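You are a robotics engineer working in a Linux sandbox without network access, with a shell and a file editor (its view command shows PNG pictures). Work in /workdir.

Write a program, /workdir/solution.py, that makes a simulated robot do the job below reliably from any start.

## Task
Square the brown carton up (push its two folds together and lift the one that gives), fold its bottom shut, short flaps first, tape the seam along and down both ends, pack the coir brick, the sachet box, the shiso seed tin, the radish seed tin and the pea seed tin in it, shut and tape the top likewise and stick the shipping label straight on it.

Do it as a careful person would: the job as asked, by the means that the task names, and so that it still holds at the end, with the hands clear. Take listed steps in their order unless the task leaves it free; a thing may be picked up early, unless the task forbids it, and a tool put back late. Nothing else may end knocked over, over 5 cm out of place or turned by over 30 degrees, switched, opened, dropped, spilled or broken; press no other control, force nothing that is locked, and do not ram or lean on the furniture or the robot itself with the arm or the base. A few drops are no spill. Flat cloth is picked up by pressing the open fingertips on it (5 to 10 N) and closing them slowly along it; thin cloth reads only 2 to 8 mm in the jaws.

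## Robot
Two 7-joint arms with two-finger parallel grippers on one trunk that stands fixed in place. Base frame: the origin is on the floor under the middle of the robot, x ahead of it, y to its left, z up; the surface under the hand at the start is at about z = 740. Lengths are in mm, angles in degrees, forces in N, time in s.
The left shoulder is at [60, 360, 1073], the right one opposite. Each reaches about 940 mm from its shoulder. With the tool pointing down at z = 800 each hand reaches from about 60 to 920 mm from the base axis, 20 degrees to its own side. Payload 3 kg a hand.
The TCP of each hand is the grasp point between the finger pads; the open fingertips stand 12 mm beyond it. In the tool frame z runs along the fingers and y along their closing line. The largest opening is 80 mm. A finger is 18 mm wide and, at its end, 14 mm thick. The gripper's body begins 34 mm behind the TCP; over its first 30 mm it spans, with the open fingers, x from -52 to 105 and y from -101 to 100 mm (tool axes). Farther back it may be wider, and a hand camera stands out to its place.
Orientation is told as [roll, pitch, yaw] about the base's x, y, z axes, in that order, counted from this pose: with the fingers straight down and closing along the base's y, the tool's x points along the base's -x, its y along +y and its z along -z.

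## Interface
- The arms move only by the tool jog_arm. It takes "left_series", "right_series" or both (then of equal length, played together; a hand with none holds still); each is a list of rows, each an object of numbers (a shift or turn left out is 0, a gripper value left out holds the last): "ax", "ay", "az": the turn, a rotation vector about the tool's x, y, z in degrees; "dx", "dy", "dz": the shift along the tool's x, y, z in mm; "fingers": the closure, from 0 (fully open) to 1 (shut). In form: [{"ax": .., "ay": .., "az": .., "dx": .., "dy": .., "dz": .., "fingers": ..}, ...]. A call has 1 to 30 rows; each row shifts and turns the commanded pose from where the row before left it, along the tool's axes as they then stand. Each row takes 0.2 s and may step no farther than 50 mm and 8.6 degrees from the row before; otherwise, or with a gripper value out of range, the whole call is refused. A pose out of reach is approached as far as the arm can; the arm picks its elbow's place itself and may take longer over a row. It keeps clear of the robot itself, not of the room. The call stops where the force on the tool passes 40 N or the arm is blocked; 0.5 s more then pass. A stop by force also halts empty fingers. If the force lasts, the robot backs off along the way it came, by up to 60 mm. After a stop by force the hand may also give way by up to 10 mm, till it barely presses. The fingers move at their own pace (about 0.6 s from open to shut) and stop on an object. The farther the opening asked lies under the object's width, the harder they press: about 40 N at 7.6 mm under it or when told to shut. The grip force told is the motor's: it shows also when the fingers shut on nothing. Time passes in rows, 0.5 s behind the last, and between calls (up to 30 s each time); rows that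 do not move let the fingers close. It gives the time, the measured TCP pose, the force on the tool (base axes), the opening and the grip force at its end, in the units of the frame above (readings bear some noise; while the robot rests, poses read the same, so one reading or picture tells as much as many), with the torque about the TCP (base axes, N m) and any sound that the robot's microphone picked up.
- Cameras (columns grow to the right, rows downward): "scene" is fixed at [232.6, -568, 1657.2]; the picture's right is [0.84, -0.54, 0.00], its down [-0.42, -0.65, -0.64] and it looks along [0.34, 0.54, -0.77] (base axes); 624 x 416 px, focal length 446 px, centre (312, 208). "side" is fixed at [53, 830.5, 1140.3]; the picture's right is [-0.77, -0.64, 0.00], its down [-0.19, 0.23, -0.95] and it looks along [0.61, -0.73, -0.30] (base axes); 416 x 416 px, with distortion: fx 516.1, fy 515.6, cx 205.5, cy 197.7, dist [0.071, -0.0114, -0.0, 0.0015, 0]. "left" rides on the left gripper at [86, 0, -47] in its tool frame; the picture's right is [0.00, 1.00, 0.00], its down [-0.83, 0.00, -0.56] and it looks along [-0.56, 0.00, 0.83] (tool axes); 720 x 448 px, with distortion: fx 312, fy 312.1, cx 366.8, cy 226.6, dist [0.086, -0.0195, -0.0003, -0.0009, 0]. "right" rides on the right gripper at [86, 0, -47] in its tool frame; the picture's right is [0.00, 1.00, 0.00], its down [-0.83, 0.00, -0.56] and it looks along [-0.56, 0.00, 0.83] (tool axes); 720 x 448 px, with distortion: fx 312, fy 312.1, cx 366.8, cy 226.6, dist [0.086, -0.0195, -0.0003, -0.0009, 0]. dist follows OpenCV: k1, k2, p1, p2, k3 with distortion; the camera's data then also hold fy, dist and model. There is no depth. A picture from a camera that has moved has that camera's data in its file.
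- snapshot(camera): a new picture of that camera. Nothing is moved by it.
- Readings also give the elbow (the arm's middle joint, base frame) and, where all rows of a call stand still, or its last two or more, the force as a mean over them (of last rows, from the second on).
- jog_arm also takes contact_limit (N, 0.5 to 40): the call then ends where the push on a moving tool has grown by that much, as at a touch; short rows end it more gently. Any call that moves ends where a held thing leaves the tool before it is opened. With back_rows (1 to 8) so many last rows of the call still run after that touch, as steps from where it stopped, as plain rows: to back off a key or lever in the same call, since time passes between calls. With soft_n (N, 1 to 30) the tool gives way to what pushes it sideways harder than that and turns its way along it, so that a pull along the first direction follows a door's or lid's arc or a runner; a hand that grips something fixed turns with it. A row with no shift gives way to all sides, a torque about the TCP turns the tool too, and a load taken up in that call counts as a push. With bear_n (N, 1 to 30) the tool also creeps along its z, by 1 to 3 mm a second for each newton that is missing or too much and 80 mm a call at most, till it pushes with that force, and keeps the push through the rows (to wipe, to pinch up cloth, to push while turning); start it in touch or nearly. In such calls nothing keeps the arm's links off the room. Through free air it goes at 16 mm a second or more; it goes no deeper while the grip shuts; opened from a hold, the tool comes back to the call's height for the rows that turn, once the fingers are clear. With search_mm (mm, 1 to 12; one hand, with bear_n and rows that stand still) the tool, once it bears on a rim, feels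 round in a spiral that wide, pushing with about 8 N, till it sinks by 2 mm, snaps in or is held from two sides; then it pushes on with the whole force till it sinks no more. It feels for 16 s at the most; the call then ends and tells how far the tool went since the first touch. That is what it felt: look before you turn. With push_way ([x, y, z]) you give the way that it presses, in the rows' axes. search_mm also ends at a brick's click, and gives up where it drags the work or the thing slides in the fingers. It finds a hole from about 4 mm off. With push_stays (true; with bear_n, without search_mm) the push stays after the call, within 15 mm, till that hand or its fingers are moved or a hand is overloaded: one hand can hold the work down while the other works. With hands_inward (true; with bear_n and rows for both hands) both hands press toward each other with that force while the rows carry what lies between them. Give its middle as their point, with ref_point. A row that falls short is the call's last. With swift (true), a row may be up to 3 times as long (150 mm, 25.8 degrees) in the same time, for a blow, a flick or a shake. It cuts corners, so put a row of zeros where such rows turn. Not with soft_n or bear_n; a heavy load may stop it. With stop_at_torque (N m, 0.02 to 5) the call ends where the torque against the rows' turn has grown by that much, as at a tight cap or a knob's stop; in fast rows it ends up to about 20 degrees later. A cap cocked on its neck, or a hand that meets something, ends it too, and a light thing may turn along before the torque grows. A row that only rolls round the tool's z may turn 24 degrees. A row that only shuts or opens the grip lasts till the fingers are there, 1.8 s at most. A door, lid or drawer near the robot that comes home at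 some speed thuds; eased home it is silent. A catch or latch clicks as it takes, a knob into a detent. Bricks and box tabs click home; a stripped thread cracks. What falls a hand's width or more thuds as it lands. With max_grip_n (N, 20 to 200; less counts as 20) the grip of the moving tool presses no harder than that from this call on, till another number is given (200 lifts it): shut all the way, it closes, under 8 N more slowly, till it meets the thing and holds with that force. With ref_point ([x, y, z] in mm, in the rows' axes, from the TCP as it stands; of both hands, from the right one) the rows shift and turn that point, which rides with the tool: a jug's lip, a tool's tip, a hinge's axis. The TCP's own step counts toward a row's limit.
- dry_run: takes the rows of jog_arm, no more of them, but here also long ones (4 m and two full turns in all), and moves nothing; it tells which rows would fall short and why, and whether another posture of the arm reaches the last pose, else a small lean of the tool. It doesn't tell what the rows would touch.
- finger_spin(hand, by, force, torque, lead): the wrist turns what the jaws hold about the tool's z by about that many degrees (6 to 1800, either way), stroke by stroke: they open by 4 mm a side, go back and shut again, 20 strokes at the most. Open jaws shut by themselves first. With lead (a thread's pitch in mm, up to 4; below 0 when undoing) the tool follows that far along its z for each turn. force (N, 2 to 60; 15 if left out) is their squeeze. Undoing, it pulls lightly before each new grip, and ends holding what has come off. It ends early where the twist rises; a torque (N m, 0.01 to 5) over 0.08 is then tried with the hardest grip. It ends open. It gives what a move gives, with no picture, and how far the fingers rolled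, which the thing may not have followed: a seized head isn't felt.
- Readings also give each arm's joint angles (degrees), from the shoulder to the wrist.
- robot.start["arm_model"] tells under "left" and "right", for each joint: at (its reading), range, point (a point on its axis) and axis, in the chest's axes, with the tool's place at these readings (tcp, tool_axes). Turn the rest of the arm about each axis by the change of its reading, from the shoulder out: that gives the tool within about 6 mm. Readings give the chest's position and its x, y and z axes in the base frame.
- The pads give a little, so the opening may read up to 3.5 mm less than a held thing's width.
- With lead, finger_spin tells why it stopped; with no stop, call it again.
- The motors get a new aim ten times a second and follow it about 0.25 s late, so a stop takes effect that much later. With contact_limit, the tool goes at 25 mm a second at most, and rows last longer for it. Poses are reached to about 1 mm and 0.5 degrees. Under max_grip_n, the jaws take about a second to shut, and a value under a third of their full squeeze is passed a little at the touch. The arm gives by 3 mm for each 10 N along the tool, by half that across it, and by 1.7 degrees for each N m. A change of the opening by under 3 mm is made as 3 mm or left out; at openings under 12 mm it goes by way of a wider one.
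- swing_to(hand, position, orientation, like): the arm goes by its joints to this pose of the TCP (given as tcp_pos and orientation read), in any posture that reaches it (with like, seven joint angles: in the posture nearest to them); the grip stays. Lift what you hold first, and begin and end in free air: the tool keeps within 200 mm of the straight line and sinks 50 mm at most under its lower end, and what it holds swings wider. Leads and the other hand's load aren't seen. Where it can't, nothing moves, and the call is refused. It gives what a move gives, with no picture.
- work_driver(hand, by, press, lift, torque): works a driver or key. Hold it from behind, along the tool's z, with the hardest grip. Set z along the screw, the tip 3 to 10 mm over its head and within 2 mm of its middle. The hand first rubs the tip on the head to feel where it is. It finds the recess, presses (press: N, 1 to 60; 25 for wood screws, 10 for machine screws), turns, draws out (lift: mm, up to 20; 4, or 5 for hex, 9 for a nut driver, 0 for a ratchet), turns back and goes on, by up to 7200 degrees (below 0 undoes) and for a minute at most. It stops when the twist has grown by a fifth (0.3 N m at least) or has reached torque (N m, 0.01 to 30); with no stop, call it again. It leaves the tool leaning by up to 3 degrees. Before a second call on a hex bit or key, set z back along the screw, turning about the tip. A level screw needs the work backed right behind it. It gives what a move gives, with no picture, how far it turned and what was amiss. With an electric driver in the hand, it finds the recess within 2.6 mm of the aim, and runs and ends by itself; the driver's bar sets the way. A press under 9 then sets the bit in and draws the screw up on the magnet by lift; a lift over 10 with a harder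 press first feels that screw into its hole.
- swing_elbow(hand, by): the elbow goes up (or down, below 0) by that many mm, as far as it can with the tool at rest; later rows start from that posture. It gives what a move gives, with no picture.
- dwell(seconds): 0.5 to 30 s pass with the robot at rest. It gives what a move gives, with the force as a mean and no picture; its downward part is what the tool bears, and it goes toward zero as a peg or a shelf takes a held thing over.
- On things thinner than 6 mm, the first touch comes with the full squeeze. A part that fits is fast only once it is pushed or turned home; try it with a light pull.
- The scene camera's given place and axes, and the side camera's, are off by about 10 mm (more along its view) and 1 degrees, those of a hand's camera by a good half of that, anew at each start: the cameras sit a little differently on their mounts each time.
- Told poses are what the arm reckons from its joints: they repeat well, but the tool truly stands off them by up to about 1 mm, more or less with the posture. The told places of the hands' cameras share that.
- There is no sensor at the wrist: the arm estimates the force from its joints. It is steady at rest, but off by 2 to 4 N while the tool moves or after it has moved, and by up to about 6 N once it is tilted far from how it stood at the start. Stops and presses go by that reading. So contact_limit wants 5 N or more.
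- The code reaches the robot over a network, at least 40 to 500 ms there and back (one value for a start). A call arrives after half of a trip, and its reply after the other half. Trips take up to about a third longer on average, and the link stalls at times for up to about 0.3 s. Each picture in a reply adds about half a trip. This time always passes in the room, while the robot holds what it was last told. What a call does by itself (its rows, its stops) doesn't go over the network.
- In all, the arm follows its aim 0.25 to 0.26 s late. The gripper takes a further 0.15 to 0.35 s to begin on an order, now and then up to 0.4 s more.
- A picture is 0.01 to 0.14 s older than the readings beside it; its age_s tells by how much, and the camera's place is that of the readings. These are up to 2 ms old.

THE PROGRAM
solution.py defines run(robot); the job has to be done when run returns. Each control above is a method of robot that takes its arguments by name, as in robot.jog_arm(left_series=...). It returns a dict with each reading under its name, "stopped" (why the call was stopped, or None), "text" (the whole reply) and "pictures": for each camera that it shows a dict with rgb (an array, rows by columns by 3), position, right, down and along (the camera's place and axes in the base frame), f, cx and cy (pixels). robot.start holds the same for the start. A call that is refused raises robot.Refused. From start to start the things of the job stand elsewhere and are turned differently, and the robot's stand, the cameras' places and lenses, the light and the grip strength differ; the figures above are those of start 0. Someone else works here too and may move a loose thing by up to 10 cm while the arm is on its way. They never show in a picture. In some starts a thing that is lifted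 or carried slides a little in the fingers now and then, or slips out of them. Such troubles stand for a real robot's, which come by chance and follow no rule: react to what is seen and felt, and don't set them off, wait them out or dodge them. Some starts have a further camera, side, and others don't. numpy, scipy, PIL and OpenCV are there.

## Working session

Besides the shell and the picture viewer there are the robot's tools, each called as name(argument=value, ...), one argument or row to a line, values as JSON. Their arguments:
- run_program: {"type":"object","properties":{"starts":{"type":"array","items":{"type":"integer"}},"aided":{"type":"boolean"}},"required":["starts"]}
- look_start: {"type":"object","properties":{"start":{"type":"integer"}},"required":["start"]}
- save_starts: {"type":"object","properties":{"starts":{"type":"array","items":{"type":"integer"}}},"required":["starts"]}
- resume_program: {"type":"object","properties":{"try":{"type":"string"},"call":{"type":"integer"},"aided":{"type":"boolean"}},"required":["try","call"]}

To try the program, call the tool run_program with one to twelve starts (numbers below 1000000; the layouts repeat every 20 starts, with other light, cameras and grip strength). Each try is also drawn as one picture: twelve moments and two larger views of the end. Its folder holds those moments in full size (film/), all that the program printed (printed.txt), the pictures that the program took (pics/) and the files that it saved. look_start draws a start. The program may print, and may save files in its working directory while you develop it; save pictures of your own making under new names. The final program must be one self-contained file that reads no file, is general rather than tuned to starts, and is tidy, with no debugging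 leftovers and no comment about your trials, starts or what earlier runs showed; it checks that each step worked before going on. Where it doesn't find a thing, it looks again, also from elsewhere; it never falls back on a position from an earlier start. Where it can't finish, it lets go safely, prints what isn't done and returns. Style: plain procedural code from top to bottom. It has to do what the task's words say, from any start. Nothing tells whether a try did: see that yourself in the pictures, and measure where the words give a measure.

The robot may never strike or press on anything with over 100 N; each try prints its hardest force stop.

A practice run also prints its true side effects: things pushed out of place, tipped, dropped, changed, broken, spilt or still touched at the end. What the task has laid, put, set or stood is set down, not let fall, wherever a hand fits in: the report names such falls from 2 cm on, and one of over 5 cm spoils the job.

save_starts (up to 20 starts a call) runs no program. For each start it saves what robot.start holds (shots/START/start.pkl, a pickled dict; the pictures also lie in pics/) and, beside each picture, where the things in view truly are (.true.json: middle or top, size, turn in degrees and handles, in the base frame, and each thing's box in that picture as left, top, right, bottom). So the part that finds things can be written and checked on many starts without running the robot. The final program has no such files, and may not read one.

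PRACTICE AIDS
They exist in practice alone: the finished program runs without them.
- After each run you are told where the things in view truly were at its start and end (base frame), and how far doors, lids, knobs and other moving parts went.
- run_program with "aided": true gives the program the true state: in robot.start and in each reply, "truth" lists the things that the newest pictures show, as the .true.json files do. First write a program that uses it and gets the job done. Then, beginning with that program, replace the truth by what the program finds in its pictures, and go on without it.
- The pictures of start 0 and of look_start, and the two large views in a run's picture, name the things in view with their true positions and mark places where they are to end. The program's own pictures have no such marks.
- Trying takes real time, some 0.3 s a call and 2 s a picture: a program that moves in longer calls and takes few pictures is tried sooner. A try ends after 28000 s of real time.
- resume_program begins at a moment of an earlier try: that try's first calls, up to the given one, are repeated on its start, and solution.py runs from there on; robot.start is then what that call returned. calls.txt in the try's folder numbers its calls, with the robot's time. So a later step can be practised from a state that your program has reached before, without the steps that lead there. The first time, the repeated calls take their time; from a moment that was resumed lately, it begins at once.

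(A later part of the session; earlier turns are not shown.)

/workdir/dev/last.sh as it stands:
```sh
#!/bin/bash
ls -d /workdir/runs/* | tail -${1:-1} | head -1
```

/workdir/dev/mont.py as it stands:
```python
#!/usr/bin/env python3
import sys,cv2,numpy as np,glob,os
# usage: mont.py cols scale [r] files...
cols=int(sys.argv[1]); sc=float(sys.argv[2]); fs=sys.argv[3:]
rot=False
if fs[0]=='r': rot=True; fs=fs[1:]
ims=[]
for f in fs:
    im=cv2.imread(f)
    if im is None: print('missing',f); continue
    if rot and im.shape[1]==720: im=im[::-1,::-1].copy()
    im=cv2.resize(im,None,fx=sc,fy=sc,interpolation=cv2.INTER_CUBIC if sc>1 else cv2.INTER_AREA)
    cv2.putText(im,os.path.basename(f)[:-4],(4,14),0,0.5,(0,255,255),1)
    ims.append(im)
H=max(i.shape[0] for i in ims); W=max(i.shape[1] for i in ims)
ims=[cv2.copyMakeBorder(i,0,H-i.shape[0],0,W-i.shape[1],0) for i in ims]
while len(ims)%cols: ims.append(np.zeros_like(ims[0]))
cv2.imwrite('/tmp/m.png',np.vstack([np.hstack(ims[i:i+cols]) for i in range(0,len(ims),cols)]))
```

```bash
cd /workdir/dev; d=$(./last.sh); echo $d; cat $d/log.txt; tail -4 $d/calls.txt; ./mont.py 3 0.8 $d/c0.png $d/c1.png $d/c30.png $d/c50.png $d/c2.png $d/c3.png $d/l0.png $d/l1.png $d/l2.png
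```

```text
/workdir/runs/033_start16
start t=309 c=[557.0, 167.0, 866.0] yaw -180.0 tilt 90 [87.4] baB=90 frB=90 leB=90 riB=91 riT=1 | FL[ 0.7 -0.3 16.6] FR[1.3 0.8 6. ]  
left off t=312 c=[557.0, 167.0, 866.0] yaw -180.0 tilt 90 [87.4] baB=90 frB=90 leB=90 riB=91 riT=1 | FL[ 1.5 -0.7  0.6] FR[-0.2  0.6  6.7]  
[swung] t=318.6 stop=None
    l [574.1 209.3 995.3] [ -0.1 -34.8 -89.8] F [ 1.2 -0.2 -1.2] T [-0.02, 0.04, 0.24] w 64.0 g 0.0 q [ -36.    4.   44.  130.   43.   50. -111.]
    r [ 657.7   90.5 1132.2] [  1.6 -64.1  88.4] F [-0.9 -0.5  5.7] T [-0.23, 0.54, -0.16] w 21.9 g 20.2 q [-27.  50.  76.  98.  15.  30. -76.]
left on t=324 c=[557.0, 167.0, 866.0] yaw -180.0 tilt 90 [92.6] baB=90 frB=90 leB=90 riB=91 | FL[-2.1  0.5 11.4] FR[-1.4 -0.1  5.8]  
x 30 t=326 roller [582.9  90.5 929.6] F [2.3 0.1 5.1] T [0.06, 0.5, 0.07] gun [ 53.6 -16.7  28. ]  ['heard: rip']
   rest t=327 roller [583.   90.5 929.6] F [2.1 0.  5. ] T [0.04, 0.5, 0.06] gun [ 53.6 -16.6  28. ]  
x -10 t=329 roller [543.1  90.1 929.7] F [1.4 0.6 5.4] T [0.01, 0.48, -0.01] gun [ 53.6 -17.3  28.3]  ['heard: rip']
   rest t=330 roller [543.1  90.1 929.7] F [1.2 0.6 5.5] T [-0.02, 0.48, -0.03] gun [ 53.6 -17.3  28.3]  
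x -60 t=332 roller [494.2  90.1 929.7] F [ 1.2 -0.3  9.9] T [-0.04, 0.39, -0.01] gun [ 53.5 -17.4  28.4]  ['heard: rip, rip']
   rest t=334 roller [494.2  90.1 929.7] F [ 1.  -0.4 10. ] T [-0.04, 0.4, -0.02] gun [ 53.5 -17.4  28.4]  
x -105 t=336 roller [449.4  89.3 929.4] F [ 1.5  1.1 10. ] T [-0.23, 0.46, -0.06] gun [ 53.4 -17.2  27.9]  ['heard: rip']
   rest t=337 roller [449.3  89.2 929.4] F [1.5 1.1 9.9] T [-0.23, 0.43, -0.05] gun [ 53.4 -17.3  27.9]  
x -130 t=340 roller [424.8  90.4 928.2] F [ 0.2  0.3 -1.1] T [-0.2, 0.35, -0.01] gun [ 54.2 -17.4  28.4]  
   rest t=341 roller [424.7  90.4 928.2] F [ 0.2  0.3 -1.1] T [-0.21, 0.35, -0.01] gun [ 54.3 -17.5  28.3]  
 t=341 c=[557.0, 168.0, 866.0] yaw -180.0 tilt 90 [87.4] baB=90 frB=90 riB=91 | FL[-2.   1.4 11.5] FR[ 0.2  0.3 -1.1]  
x -160 t=344 roller [394.6  89.9 927. ] F [ 0.2  1.8 -1.8] T [-0.12, 0.32, -0.07] gun [ 53.9 -16.6  28.8]  
   rest t=345 roller [394.5  90.  927.1] F [ 0.1  1.7 -1.7] T [-0.12, 0.32, -0.07] gun [ 54.  -16.7  28.6]  
 t=345 c=[557.0, 168.0, 866.0] yaw -180.0 tilt 90 [87.4] baB=90 frB=90 riB=91 | FL[-1.5  1.2 11.6] FR[ 0.1  1.7 -1.7]  
x -189 t=347 roller [365.6  89.7 927. ] F [ 0.   0.6 -2.1] T [0.09, 0.32, -0.03] gun [ 54.2 -17.6  28.1]  
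   rest t=348 roller [365.6  89.7 927. ] F [ 0.   0.7 -2.1] T [0.09, 0.32, -0.04] gun [ 53.8 -16.6  28.8]  
 t=348 c=[557.0, 168.0, 866.0] yaw -180.0 tilt 90 [87.4] baB=90 frB=90 riB=91 | FL[-1.5  1.2 11.5] FR[ 0.   0.7 -2.1]  
a 15 t=351 roller [368.1  89.9 908. ] F [-0.3  1.3 -0.4] T [-0.18, 0.21, -0.02] gun [ 53.9 -17.1  28.7]  
 t=351 c=[557.0, 168.0, 866.0] yaw -180.0 tilt 90 [87.4] baB=90 frB=90 riB=91 | FL[-1.1  0.9 11.2] FR[-0.3  1.3 -0.4]  
a 30 t=353 roller [375.9  89.7 889.6] F [ 0.4  0.5 -2.2] T [-0.05, 0.29, -0.01] gun [ 53.4 -17.3  28.8]  
 t=353 c=[558.0, 168.0, 866.0] yaw -180.0 tilt 90 [87.4] baB=90 frB=90 riB=91 | FL[-1.5  1.2 11.9] FR[ 0.4  0.5 -2.2]  
a 40 t=355 roller [383.4  90.3 879.2] F [ 0.4 -0.1 -2. ] T [-0.05, 0.19, -0.15] gun [ 54.3 -16.8  28.4]  
 t=355 c=[558.0, 168.0, 866.0] yaw -180.0 tilt 90 [87.4] baB=90 frB=90 riB=91 riT=1 | FL[-1.   0.9 11.5] FR[ 0.4 -0.1 -2. ]  
a 50 t=357 roller [390.1  90.7 874.3] F [-6.3  1.  13. ] T [-0.2, 0.71, -0.28] gun [ 54.8 -14.5  27.2]  
 t=357 c=[558.0, 168.0, 866.0] yaw -180.0 tilt 90 [87.4] baB=90 frB=90 riB=91 riT=1 | FL[-0.2  0.9 10.8] FR[-6.3  1.  13. ]  
a 60 t=360 roller [401.   92.5 871.2] F [-7.   1.1 25.4] T [-0.03, 0.83, -0.2] gun [55.3 -7.8 25.9]  
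 t=360 c=[558.0, 168.0, 866.0] yaw -180.0 tilt 90 [87.4] baB=90 frB=90 riB=91 riT=1 | FL[ 0.7  0.6 10.2] FR[-7.   1.1 25.4]  
a 70 t=361 roller [414.5  92.3 867.9] F [-4.9  0.1 33.5] T [-0.13, 0.82, -0.11] gun [52.6 -2.3 24.1]  
 t=361 c=[558.0, 168.0, 866.0] yaw -180.0 tilt 90 [87.4] baB=90 frB=90 riB=92 riT=1 | FL[1.3 0.5 9. ] FR[-4.9  0.1 33.5]  
away t=367 roller [304.3  -0.8 995.6] F [ 0.3  0.3 -1.7] T [-0.2, 0.37, 0.09] gun [ 50.5 -16.9  26.3]  ['heard: snap']
 t=376 c=[557.0, 169.0, 866.0] yaw -180.0 tilt 90 [87.4] baB=90 frB=90 frT=1 riB=92 riT=1 | FL[1.1 0.4 0.5] FR[ 0.2  0.2 -2.7]  
['coir brick', 'sachet box', 'shiso seed tin', 'radish seed tin', 'pea seed tin', 'red tape gun', 'picking board']
220 367.1 s snapshot
221 368.6 s jog_arm
222 376.2 s jog_arm
223 376.5 s snapshot
```

View /tmp/m.png

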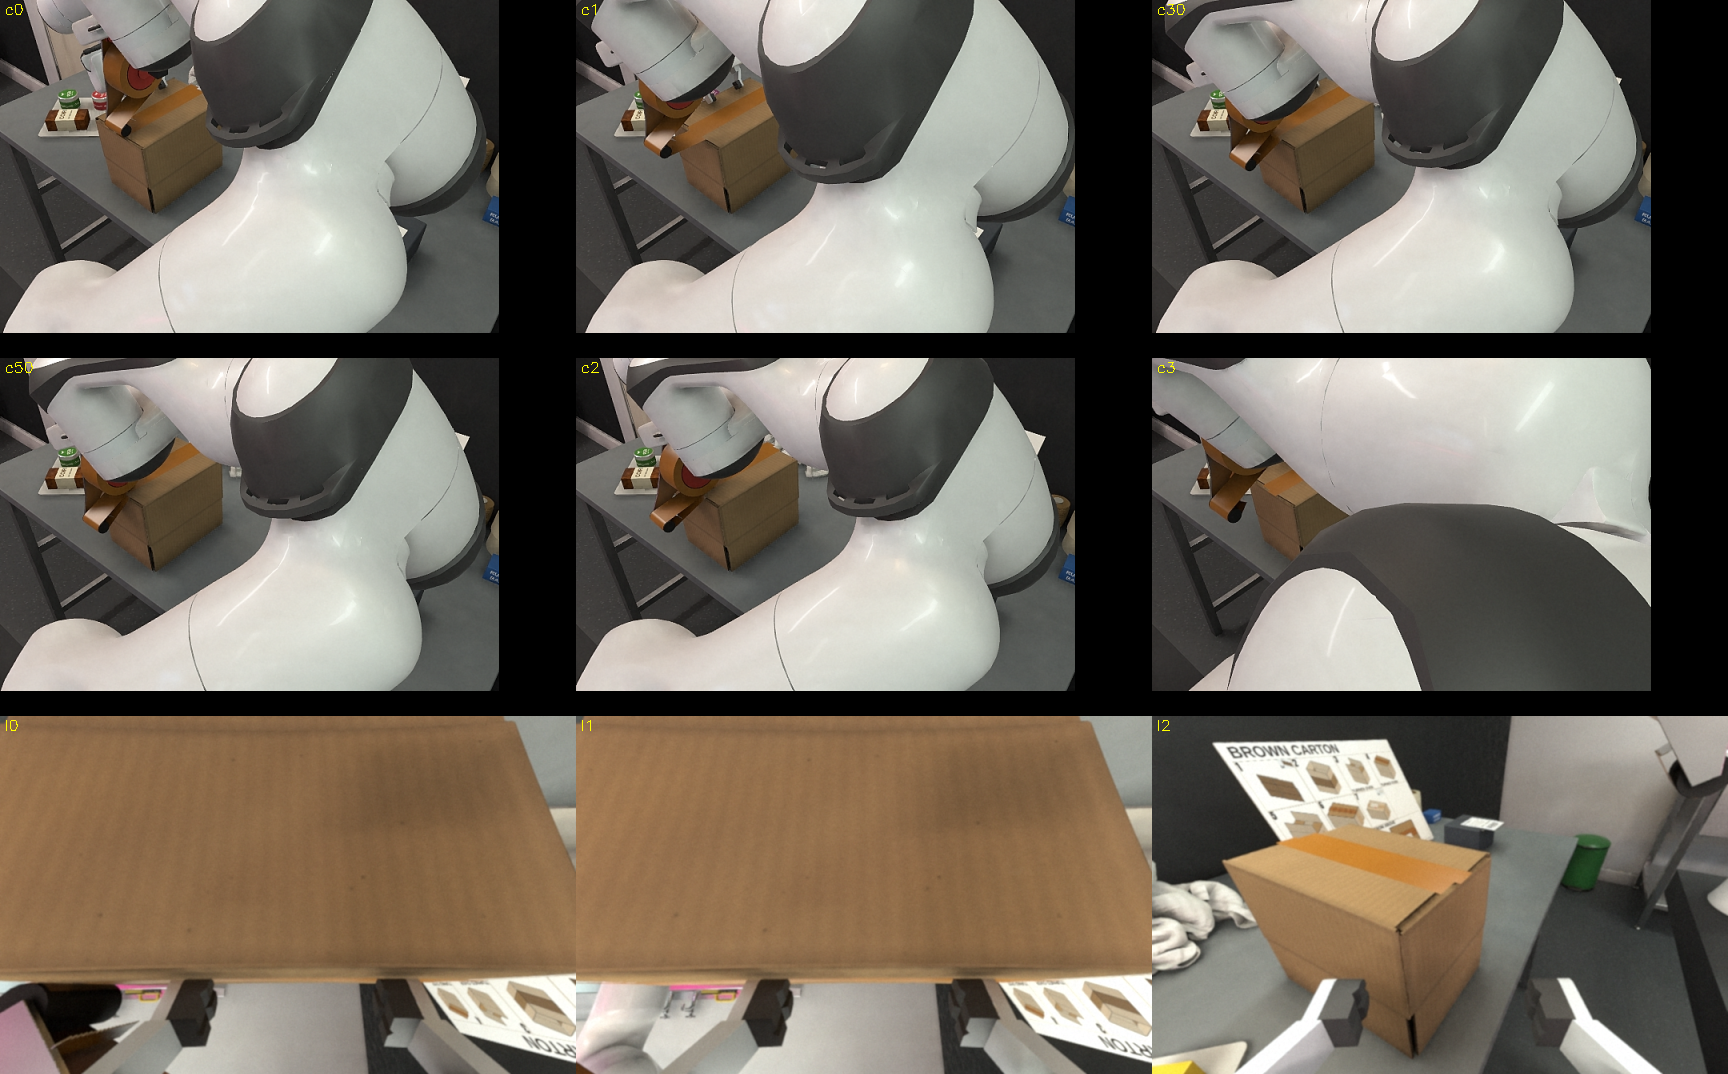

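```bash
cd /workdir/dev; ls; cat lib0.py; cat gun0.py; cat fl0.py; cat cl0.py
```

```text
cl0.py
e1.py
e10.py
e11.py
e12.py
e13.py
e14.py
e15.py
e16.py
e17.py
e18.py
e19.py
e2.py
e20.py
e21.py
e22.py
e23.py
e24.py
e3.py
e4.py
e5.py
e6.py
e7.py
e8.py
e9.py
end0.py
fl0.py
gun0.py
k1.py
kin.py
last.sh
lib0.py
mk.sh
mont.py
sq0.py
top.py
top2.py
v1.py
v2.py
v3.py
vis.py
import numpy as np, cv2, pickle, json
from scipy.spatial.transform import Rotation as Rot
np.set_printoptions(precision=1, suppress=True, linewidth=200)
R0 = np.diag([-1., 1., -1.])
HANDS = ('left', 'right')
S = {}

class Stopped(Exception): pass
def rot(axis, deg):
    a = np.array(axis, float)
    return Rot.from_rotvec(a / np.linalg.norm(a) * np.radians(deg)).as_matrix()
def Rx(d): return rot([1, 0, 0], d)
def Ry(d): return rot([0, 1, 0], d)
def Rz(d): return rot([0, 0, 1], d)
def V(*a): return np.array(a, float)
def unit(v): return np.array(v, float) / np.linalg.norm(v)
def ori2R(o): return Rot.from_euler('xyz', o, degrees=True).as_matrix() @ R0
def R2ori(R): return Rot.from_matrix(R @ R0).as_euler('xyz', degrees=True)
def frame(z, y=None, x=None):
    z = unit(z)
    if y is not None:
        y = unit(np.array(y, float) - z * np.dot(y, z)); x = np.cross(y, z)
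    else:
        x = unit(np.array(x, float) - z * np.dot(x, z)); y = np.cross(z, x)
    return np.column_stack([x, y, z])

def init(robot):
    S['robot'] = robot; S['r'] = robot.start; S['n'] = 0; S['truth'] = {}
    note(robot.start); sync()
def sync(*hs):
    for h in hs or HANDS: S['cmd', h] = (pos(h), ori(h))
def cmd(h): return S['cmd', h]
def note(r):
    if 'left_tcp_pos' in r: S['r'] = r
    for t in r.get('truth', []) or []:
        S['truth'][t['name']] = t
    return r
def pos(h): return np.array(S['r'][h + '_tcp_pos'], float)
def ori(h): return ori2R(S['r'][h + '_orientation'])
def force(h): return np.array(S['r'][h + '_force'], float)
def width(h): return S['r'][h + '_gripper_width']
def report(tag=''):
    r = S['r']
    print('[%s] t=%.1f stop=%s' % (tag, r['clock'], r['stopped']))
    for h in HANDS:
        print('   ', h[0], pos(h), np.array(r[h + '_orientation']), 'F', force(h), 'T', r[h + '_torque'], 'w', width(h), 'g', r[h + '_grasp_force'], 'q', np.round(r[h + '_joint angles']))
    extra = [l for l in r['text'].split('\n') if not l.startswith(('left_', 'right_', 'clock', 'chest'))]
    if extra: print('    ', extra)

def steps_for(a, b, mm, deg):
    ang = np.degrees(np.linalg.norm(Rot.from_matrix(a[1].T @ b[1]).as_rotvec()))
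    return max(1, int(np.ceil(max(np.linalg.norm(b[0] - a[0]) / mm, ang / deg))))
def between(a, b, t):
    return (a[0] + (b[0] - a[0]) * t, a[1] @ Rot.from_rotvec(Rot.from_matrix(a[1].T @ b[1]).as_rotvec() * t).as_matrix())
def row(a, b):
    d = a[1].T @ (b[0] - a[0]); w = np.degrees(Rot.from_matrix(a[1].T @ b[1]).as_rotvec())
    return dict(dx=float(d[0]), dy=float(d[1]), dz=float(d[2]), ax=float(w[0]), ay=float(w[1]), az=float(w[2]))

def move(left=None, right=None, mm=40, deg=8, lf=None, rf=None, **kw):
    """left/right: a pose (p, R) or a list of them (equal length for both hands)."""
    ways = {h: ([w] if isinstance(w, tuple) else w) for h, w in (('left', left), ('right', right)) if w is not None}
    cur = {h: cmd(h) for h in ways}
    rows = {h: [] for h in ways}
    for i in range(len(next(iter(ways.values())))):
        nxt = {h: (np.array(ways[h][i][0], float) if ways[h][i][0] is not None else cur[h][0], ways[h][i][1] if ways[h][i][1] is not None else cur[h][1]) for h in ways}
        n = max(steps_for(cur[h], nxt[h], mm, deg) for h in ways)
        for h in ways:
            for k in range(n):
                rows[h].append(row(between(cur[h], nxt[h], k / n), between(cur[h], nxt[h], (k + 1) / n)))
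        cur = nxt
    for h, f in (('left', lf), ('right', rf)):
        if f is not None and h in rows: rows[h][0]['fingers'] = f
    n = len(next(iter(rows.values())))
    for i in range(0, n, 30):
        r = note(S['robot'].jog_arm(**{h + '_series': rows[h][i:i + 30] for h in rows}, **kw))
        if r['stopped']: break
    if r['stopped']:
        sync()
        if 'contact_limit' not in kw and not S.get('go_on'): raise Stopped(r['stopped'])
    else:
        for h in ways: S['cmd', h] = cur[h]
    return r
def shift(left=None, right=None, **kw):
    return move(**{h: (cmd(h)[0] + d, None) for h, d in (('left', left), ('right', right)) if d is not None}, **kw)
def go(h, p=None, R=None, f=None, **kw):
    return move(**{h: (p, R), h[0] + 'f': f}, **kw)
def grip(left=None, right=None, **kw):
    a = {h + '_series': [dict(fingers=f)] for h, f in (('left', left), ('right', right)) if f is not None}
    return note(S['robot'].jog_arm(**a, **kw))
def snap(cam, name=None):
    r = note(S['robot'].snapshot(camera=cam))
    p = r['pictures'][cam]
    if cam in HANDS: p['tool'] = (pos(cam), ori(cam)); p['hand'] = cam; p['width'] = width(cam)
    p['truth'] = r.get('truth')
    if name:
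        cv2.imwrite(name + '.png', p['rgb'][:, :, ::-1])
        pickle.dump(p, open(name + '.pkl', 'wb'))
    return p
def cam_pose(cam_pos, target, up=None, x=None):
    """tool pose which puts the hand camera at cam_pos looking at target; 'x' is the rough way of the tool's x."""
    along = unit(np.array(target, float) - cam_pos)
    down = -np.array(x, float); down = unit(down - along * down.dot(along))
    right = np.cross(down, along)
    C = np.column_stack([right, down, along])
    Ct = np.column_stack([[0, 1, 0], unit([-0.827, 0, -0.562]), unit([-0.562, 0, 0.827])])
    R = C @ Ct.T
    return (np.array(cam_pos, float) - R @ V(86, 0, -47), R)

def truth(tag='', cam=None, name=None):
    if cam: snap(cam, name)
    out = []
    for t in S['r'].get('truth', []):
        n = t['name']
        if 'now' in t: out.append('%s=%.0f' % (n.replace('brown carton ', ''), t['now']))
        elif n in ('brown carton', 'red tape gun', 'shipping label') or 'tape' in n: out.append('%s %s yaw %s tilt %s' % (n, t.get('centre'), t.get('yaw'), t.get('tilt')))
    print('  TRUTH', tag, '; '.join(out))
def brief(tag='', hands=HANDS):
    r = S['r']
    print('[%s] t=%.1f %s' % (tag, r['clock'], r['stopped'] or ''), ' | '.join('%s %s %s F%s T%s w%.1f g%.0f' % (h[0], pos(h), np.array(r[h + '_orientation']), force(h), np.round(np.array(r[h + '_torque']), 2).tolist(), width(h), r[h + '_grasp_force']) for h in hands))
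    extra = [l for l in r['text'].split('\n') if not l.startswith(('left_', 'right_', 'clock', 'chest', 'left joints', 'right joints'))]
    if extra: print('    ', extra)

import builtins
_log = open('log.txt', 'w')
def print(*a, **k):
    builtins.print(*a, **k, file=_log); _log.flush()
def T(name):
    return S['truth'].get(name) or S['truth'].get('brown carton ' + name)
def tr(tag=''):
    c = T('brown carton')
    walls = [(n[13:-5], t['now']) for n, t in S['truth'].items() if n.endswith('wall') and any(x['name'] == n for x in S['r'].get('truth', []))]
    flaps = ' '.join('%s%s=%.0f' % (n.split()[2][:2], n.split()[3][0].upper(), t['now']) for n, t in sorted(S['truth'].items()) if n.endswith('flap') and any(x['name'] == n for x in S['r'].get('truth', [])) and abs(t['now']) > 1)
    print('%s t=%.0f c=%s yaw %s tilt %s %s %s | FL%s FR%s %s' % (tag, S['r']['clock'], c['centre'], c['yaw'], c['tilt'], walls[:1], flaps, force('left'), force('right'), (S['r']['stopped'] or '')[:400]))
def gun_rel():
    g = T('red tape gun')
    print('  gun', g['centre'], g['yaw'], g['tilt'], 'in tool', ori('right').T @ (np.array(g['centre']) - pos('right')), {k: v for k, v in g.items() if k not in ('name', 'centre', 'size', 'yaw', 'tilt', 'box', 'foot_top_z')})
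def names():
    print([t['name'] for t in S['r'].get('truth', []) if 'carton' not in t['name']])
def wait(n=1):
    return note(S['robot'].jog_arm(left_series=[{}] * n, right_series=[{}] * n))
def place(R, on_tool, at):
    return (np.array(at, float) - R @ np.array(on_tool, float), R)
def cosd(a): return np.cos(np.radians(a))
def sind(a): return np.sin(np.radians(a))
def parts():
    for t in S['r'].get('truth', []):
        if 'carton' in t['name']: print('   ', t['name'][13:], {k: v for k, v in t.items() if k in ('centre', 'top', 'yaw', 'tilt', 'now', 'pivot', 'axis', 'size')})
def dry(left=None, right=None):
    a = {}
    for h, w in (('left', left), ('right', right)):
        if w is None: continue
        w = [cmd(h)] + ([w] if isinstance(w, tuple) else list(w))
        a[h + '_series'] = [row(p, q) for p, q in zip(w, w[1:])]
    print('DRY', S['robot'].dry_run(**a)['text'])
def swing(h, pose, like=None):
    a = dict(like=[float(x) for x in like]) if like is not None else {}
    r = note(S['robot'].swing_to(hand=h, position=[float(x) for x in pose[0]], orientation=[float(x) for x in R2ori(pose[1])], **a))
    sync(h)
    if r['stopped']: raise Stopped(r['stopped'])
    return r
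GX, LEAN = -62, 26
GRIP_R = Ry(-LEAN) @ Rz(180) @ R0     # tool axes in the gun's frame
GRIP_P = V(GX, -18, 0)
ROLLER = V(141, -50, 0)
Gv = np.column_stack([V(0, 0, -1), V(1, 0, 0), V(0, -1, 0)])
def gun_pose(roller, lean):
    G = Ry(-lean) @ Gv
    return (roller + G @ (GRIP_P - ROLLER), G @ GRIP_R)
def roller_now():
    G = ori('right') @ GRIP_R.T
    return pos('right') + G @ (ROLLER - GRIP_P)
def gb(tag):
    r = S['r']
    extra = [l for l in r['text'].split('\n') if not l.startswith(('left_', 'right_', 'clock', 'chest', 'left joints', 'right joints'))]
    g = T('red tape gun')
    print(tag, 't=%.0f' % r['clock'], 'roller', roller_now(), 'F', force('right'), 'T', np.round(r['right_torque'], 2).tolist(), 'gun', g and ori('right').T @ (np.array(g['centre']) - pos('right')), r['stopped'] or '', extra or '')
def seam_way(s, top, press):
    """roller centre (x, z) at path length s: s<0 on the far wall, then round the edge, along the top, round and down the near wall."""
    r = 12 - press; L = 113.75; q = np.pi * 6
    if s < 0: return L + r, top + s
    if s < q: a = s / q * 90; return L + r * cosd(a), top + r * sind(a)
    s -= q
    if s < 2 * L: return L - s, top + r
    s -= 2 * L
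    if s < q: a = s / q * 90; return -L - r * sind(a), top + r * cosd(a)
    return -L - r, top - (s - q)
def carton():
    """centre of the standing carton at table level, and its frame."""
    t = T('brown carton'); a = (t['yaw'] + 90) % 180 - 90
    C = Rz(a); w = T('back wall') or t
    p = V(t['centre'][0], t['centre'][1], 0)
    side = np.sign((C.T @ (p - V(*T('inside')['top'][:2], 0)))[1])
    return p - C @ V(0, side * 77, 0), C
def fl(tag=''):
    seen = {x['name'] for x in S['r'].get('truth', [])}
    c = T('brown carton')
    flaps = ' '.join('%s%s=%.0f' % (n.split()[2][:2], n.split()[3][0].upper(), t['now']) for n, t in sorted(S['truth'].items()) if n.endswith('flap') and abs(t['now']) > 1 and n in seen)
    walls = [t['now'] for n, t in S['truth'].items() if n.endswith('wall') and n in seen]
    extra = [l for l in S['r']['text'].split('\n') if not l.startswith(('left_', 'right_', 'clock', 'chest', 'left joints', 'right joints'))]
    print('%s t=%.0f c=%s yaw %s tilt %s %s %s | FL%s FR%s %s %s' % (tag, S['r']['clock'], c['centre'], c['yaw'], c['tilt'], walls[:1], flaps, force('left'), force('right'), (S['r']['stopped'] or '')[:300], extra or ''))
def on_flap(pivot, inward, a, r, R, w=0.0):
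    """pose whose closed fingertips touch the outer face of a flap folded by a, r from its hinge."""
    u = inward * sind(a) + V(0, 0, cosd(a)); n = -inward * cosd(a) + V(0, 0, sind(a))
    reach = 9 * abs(R[:, 0] @ n) + (14 + w / 2) * abs(R[:, 1] @ n)
    return place(R, V(0, 0, 12), pivot + r * u + (1.75 + reach) * n)
def push_flap(pivot, inward, a, r, lean):
    """pose of a hand, camera outward and leaning outward, whose finger holds a flap at angle a."""
    R = frame(inward * sind(lean) - V(0, 0, cosd(lean)), x=-inward)
    if a >= lean: return on_flap(pivot, inward, a, r, R)
    edge = pivot + 75 * (inward * sind(a) + V(0, 0, cosd(a)))
    return place(R, V(-9 - 1.75, 0, 12 - (75 - r)), edge)
def clampR(h, roll, tilt=0):
    s = 1 if h == 'left' else -1
    return Ry(roll) @ frame(V(0, -s * cosd(tilt), -sind(tilt)), x=V(0, 0, -1))
def clamp(c, roll, gap, tilt=0, C=np.eye(3)):
    """both hands' poses with fingertips gap mm outside the long walls."""
    return [place(C @ clampR(h, roll, tilt), V(0, 0, 12), c + C @ V(0, s * (78.5 + gap), 0)) for h, s in (('left', 1), ('right', -1))]
def both(poses, **kw):
    return move(left=[p[0] for p in poses], right=[p[1] for p in poses], **kw)
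```

```bash
cd /workdir/dev; for f in sq0.py e15.py e16.py e17.py e20.py e19.py e21.py e22.py e24.py end0.py mk.sh; do echo "#### $f"; cat $f; done
```

```text
#### sq0.py
def frames():
    global C, o, W
    c = T('brown carton')
    C = Rz(c['yaw'] + 90); o = V(c['centre'][0], c['centre'][1], 740)
    W = lambda x, y, z: o + C @ V(x, y, z)
def folds(phi, psi, by, bz, tl, tr_, sq):
    e = 3 * sind((phi + psi) / 2) - 1
    A = W(0, by + 220 * cosd(phi) + e - sq, bz + 220 * sind(phi))
    D = W(0, by - 150 * cosd(psi) - e + sq, bz + 150 * sind(psi))
    return place(C @ Rx(tl) @ Rz(-90) @ R0, V(-9, 0, 5), A), place(C @ Rx(tr_) @ Rz(90) @ R0, V(-9, 0, 5), D)
def opening(th):
    phi = np.interp(th, [2, 12, 25, 45, 135], [2, 11, 20, 30, 85]); psi = th - phi + np.interp(th, [2, 12], [0, 0])
    by = -110 + np.interp(th, [20, 60], [0, 125])
    bz = np.interp(th, [2, 12, 25], [8, 8, 16])
    sq = np.interp(th, [0, 6, 12, 20, 30, 45], [11, 11, 7, 4, 3, 2])
    return folds(phi, psi, by, bz, min(np.interp(th, [20, 70], [0, 12]), 44 - psi), max(-3, phi - 44), sq)
def both(poses, **kw):
    return move(left=[p[0] for p in poses], right=[p[1] for p in poses], **kw)
#### e15.py
def run(robot):
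    init(robot); frames()
    both([folds(0.5, 0.5, -110, 150, 0, -3, -8)], lf=0.4, rf=0.4)
    both([folds(0.5, 0.5, -110, 8, 0, -3, -8)], mm=25)
    snap('scene')
    both([folds(0.5, 0.5, -110, 8, 0, -3, 11)], mm=3); tr('pushed')
    last = 2
    for th in (6, 12, 20, 30, 45, 60, 75, 90, 105, 120, 135):
        a = np.linspace(last, th, 4)[1:]; last = th
        both([opening(t) for t in a], mm=8); tr('th %d' % th)
        if th in (90, 135): snap('side', 'side%d' % th); snap('scene')
    report()
    for phi, psi, bz in ((84, 40, 14), (82, 30, 12), (80, 20, 9), (78, 10, 6)):
        both([folds(phi, psi, 15, bz, min(15, 44 - psi), phi - 45, 0)], mm=6); tr('back %d' % (phi + psi))
    snap('side', 'side2'); snap('scene')
    shift(left=C @ V(0, 30, 10), mm=5); tr('left away')
    shift(left=C @ V(0, 60, 60), right=C @ V(0, -10, 10)); shift(right=C @ V(0, -100, 150)); tr('free')
    move(right=cam_pose(W(-280, -260, 200), W(0, -60, 100), x=[0, 0, 1])); snap('right', 'r0'); tr(); parts()
#### e16.py
def run(robot):
    init(robot); snap('scene'); tr('start'); report()
    c = V(559, 103, 900)
    both([clamp(c + V(0, 0, 60), 90, 50)], lf=0.2, rf=0.2); report('pre')
    both([clamp(c, 90, 20)]); snap('side', 's0'); tr('near')
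    both([clamp(c, 90, -2.5)], mm=4); wait(3); tr('clamped'); brief()
    both([clamp(c + V(0, 0, 80), 90, -2.5)], mm=15); wait(3); tr('lifted'); snap('side', 's1')
    c2 = V(559 + 45, 90, 865)
    both([clamp(c + V(0, 0, 80) + (c2 - c - V(0, 0, 40)) * t, 90 + 90 * t, -2.5) for t in np.linspace(0, 1, 7)[1:]], mm=15, deg=5); wait(3); tr('tipped'); snap('side', 's2'); report(); parts()
    both([clamp(c2 + V(0, 0, 10), 180, -2.5)], mm=10); tr('low')
    both([clamp(c2 + V(0, 0, 0), 180, -2.5)], mm=3); wait(3); tr('down')
    both([clamp(c2, 180, 30)], mm=5); tr('open'); snap('side', 's3'); snap('left', 'l3'); parts()
#### e17.py
def run(robot):
    init(robot); snap('scene'); fl('start')
    o = V(556, 91, 0)
    shift(left=V(0, 60, 60), right=V(0, -60, 60), lf=1, rf=1)
    RL = Rz(-90) @ R0; RR = Rz(90) @ R0
    print(RL[:, 0])
    def splay(a, r, tilt=0):
        out = []
        for h, s, R in (('left', 1, RL), ('right', -1, RR)):
            out.append(place(Rx(-s * tilt) @ R, V(9, 0, 12), o + V(0, s * (75 + r * sind(a)), 917 + r * cosd(a))))
        return out
    P = splay(-3, 120)
    both([[(p + V(0, s * 100, 0), R) for (p, R), s in zip(P, (1, -1))], P]); report('above')
    both([splay(-5, 60)], mm=10); snap('side', 's0'); snap('left'); fl('in'); brief()
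    last = -5
    for a in (15, 30, 45, 60, 75, 90):
        both([splay(t, 60) for t in np.linspace(last, a, 4)[1:]], mm=6); wait(2); last = a; fl('out %d' % a)
    snap('side', 's1'); snap('left')
    both([splay(t, 60) for t in np.linspace(90, 15, 6)[1:]], mm=10); fl('back'); snap('left'); fl()
    robot.dwell(seconds=10); snap('side', 's2'); fl('later')
    shift(left=V(0, 60, 100), right=V(0, -60, 100)); snap('side', 's3'); fl('free')
#### e20.py
def run(robot):
    init(robot); snap('scene'); fl('start')
    o = V(555, 90, 0)
    def short(a, r, up=0):
        lean = np.interp(a, [130, 160], [22, 14])
        RL = Ry(lean) @ Rz(-179.9) @ R0; RR = Ry(-lean) @ R0
        return [on_flap(o + V(112, 0, 913 + up), V(-1, 0, 0), a, r, RL), on_flap(o + V(-112, 0, 913 + up), V(1, 0, 0), a, r, RR)]
    rad = lambda a: np.interp(a, [100, 150], [42, 35])
    def way(a, b): return [short(t, rad(t)) for t in np.linspace(a, b, 2 + int(abs(a - b) / 10))[1:]]
    def arc(a, b, **kw): both(way(a, b), **kw)
    both([short(70, 45)], mm=15); snap('left'); report()
    last = 70
    for top in (140, 150, 160):
        arc(last, top, mm=6); wait(2); fl('%d' % top); report(); arc(top, 70, mm=8); wait(2); fl('back')
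    shift(left=V(0, 0, 100), right=V(0, 0, 100)); snap('side', 's3'); snap('left', 'l2'); fl('free')
#### e19.py
def run(robot):
    init(robot); snap('scene'); fl('start')
    o = V(555, 90, 0)
    def long(a, d=V(0, 0, 0)):
        r = np.interp(a, [30, 90], [60, 42]); lean = np.interp(a, [-50, 60], [0, 30])
        return [push_flap(o + V(0, s * 77, 917) + d * V(1, s, 1), V(0, -s, 0), a, r, lean) for s in (1, -1)]
    shift(left=V(0, 150, 30), right=V(0, -150, 30))
    both([long(-50, V(0, 12, 90))]); report('above')
    both([long(-50, V(0, 12, 0))], mm=15); snap('side', 's0'); snap('left'); fl('in')
    last = -50
    for a in (-25, 0, 15, 30, 45, 60, 75, 90):
        both([long(t) for t in np.linspace(last, a, 4)[1:]], mm=6); wait(2); last = a; fl('in %d' % a)
        if S['r']['stopped']: break
    snap('side', 's1'); snap('left', 'l0'); fl(); report()
    both([long(t) for t in np.linspace(90, 15, 6)[1:]], mm=10); fl('back'); snap('left', 'l1'); fl()
    shift(left=V(0, 60, 100), right=V(0, -60, 100)); snap('side', 's3'); snap('left', 'l2'); fl('free')
#### e21.py
def run(robot):
    init(robot); snap('scene'); fl('start')
    o = V(554, 90, 0)
    G = Rz(10); g = V(605, -250, 769)
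    h = g + G @ GRIP_P
    RL = Ry(-20) @ R0
    move(right=(h + V(0, 0, 200), G @ Rz(90) @ R0), left=place(RL, V(0, 0, 12), o + V(-75, 0, 1000)), rf=0.4, lf=0.2)
    go('right', h + V(0, 0, 120), G @ GRIP_R)
    go('right', h + V(0, 0, 20), mm=20)
    go('right', h, mm=5, contact_limit=6)
    grip(right=1); wait(2); snap('right', 'g0'); gun_rel()
    go('right', h + V(0, 0, 30), mm=10)
    go('right', h + V(-60, 0, 250), mm=25); gun_rel()
    move(right=gun_pose(o + V(150, -250, 960), 0), mm=30, deg=6); wait(3); report('upright'); snap('right'); gun_rel()
    snap('left')
    move(left=place(RL, V(9, 0, 12), o + V(-75, 0, 965)), mm=10); fl('touch')
    for z in (940, 925, 919, 916, 913):
        move(left=place(RL, V(9, 0, 12), o + V(-75, 0, z)), mm=4); wait(2); fl('z %d' % z); brief('', ['left'])
    move(right=[gun_pose(o + V(150, 0, 960), 0), gun_pose(o + V(140, 0, 865), 0)], mm=20); wait(2); report('at wall'); snap('side', 's0'); snap('right', 'r0'); snap('scene', 'c0')
#### e22.py
def run(robot):
    init(robot); snap('side'); fl('start')
    o = V(554, 90, 0); top = 918.75
    def at(s, press, lean=0):
        x, z = seam_way(s, top, press); return gun_pose(o + V(x, 0, z), lean)
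    move(right=at(-60, -3), mm=5); gb('near')
    for s, p in ((-60, 7), (-45, 7), (-45, 12), (-25, 12), (-5, 12), (5, 8), (12, 5), (19, 4), (35, 4), (60, 4)):
        move(right=at(s, p), mm=3); wait(2); gb('s %d p %d' % (s, p)); fl()
    shift(left=V(-20, 0, 60), mm=10); fl('left off')
    move(left=cam_pose(o + V(130, 260, 1000), o + V(90, 0, 920), x=[0, 0, 1]))
    move(left=cam_pose(o + V(210, 170, 1000), o + V(110, 0, 900), x=[0, 0, 1])); snap('left', 'l0'); report()
#### e24.py
def run(robot):
    init(robot); snap('side'); fl('start')
    o = V(554, 90, 0); top = 918.75
    def at(s, press, lean=0):
        x, z = seam_way(s, top, press); return gun_pose(o + V(x, 0, z), lean)
    S['cmd', 'right'] = (cmd('right')[0] + V(0, 0, 0), cmd('right')[1])
    shift(left=V(-20, 0, 60), mm=10); fl('left off')
    RL = Rx(-35) @ Rz(-90) @ R0
    shift(left=V(0, 200, 0))
    swing('left', place(RL, V(9, 0, 12), o + V(20, 120, 980)), [8, -2, 7, 126, -16, 61, -66]); report('swung')
    go('left', *place(RL, V(9, 0, 12), o + V(20, 60, 925)), mm=15)
    go('left', *place(RL, V(9, 0, 12), o + V(20, 60, 915)), mm=3); wait(2); fl('left on')
    p = roller_now()
    for x in (30, -10, -60, -105):
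        move(right=gun_pose(V(o[0] + x, 90, p[2]), 0), mm=8); gb('x %d' % x); wait(2); gb('   rest')
    snap('scene', 'c0'); snap('left', 'l0')
    for x in (-130, -160, -189):
        move(right=gun_pose(V(o[0] + x, 90, p[2] + 2), 0), mm=5); gb('x %d' % x); wait(2); gb('   rest'); fl()
    snap('scene', 'c1'); snap('left', 'l1')
    for a in (15, 30, 40, 50, 60, 70):
        move(right=gun_pose(V(o[0] - 113 - 76 * cosd(a), 90, p[2] + 2 - 76 * sind(a)), 0), mm=4); gb('a %d' % a); fl()
        if a in (30, 50): snap('scene', 'c%d' % a)
    snap('scene', 'c2')
    move(right=gun_pose(V(o[0] - 250, 0, 1000), 0), mm=10); gb('away'); snap('scene', 'c3')
    shift(left=V(0, 30, 60)); move(left=cam_pose(o + V(-200, 170, 1030), o + V(-100, 0, 900), x=[0, 0, 1])); snap('left', 'l2'); fl(); names()
#### end0.py

_run = run
def run(robot):
    try: _run(robot)
    except Stopped as e:
        print('STOPPED', e); report()
        for c in ('left', 'right', 'scene'): snap(c, 'stop_' + c)
        try: snap('side', 'stop_side')
        except Exception: pass
        parts()
#### mk.sh
#!/bin/bash
cd /workdir/dev; cat "$@" end0.py > /workdir/solution.py; python3 -m py_compile /workdir/solution.py && echo ok
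```

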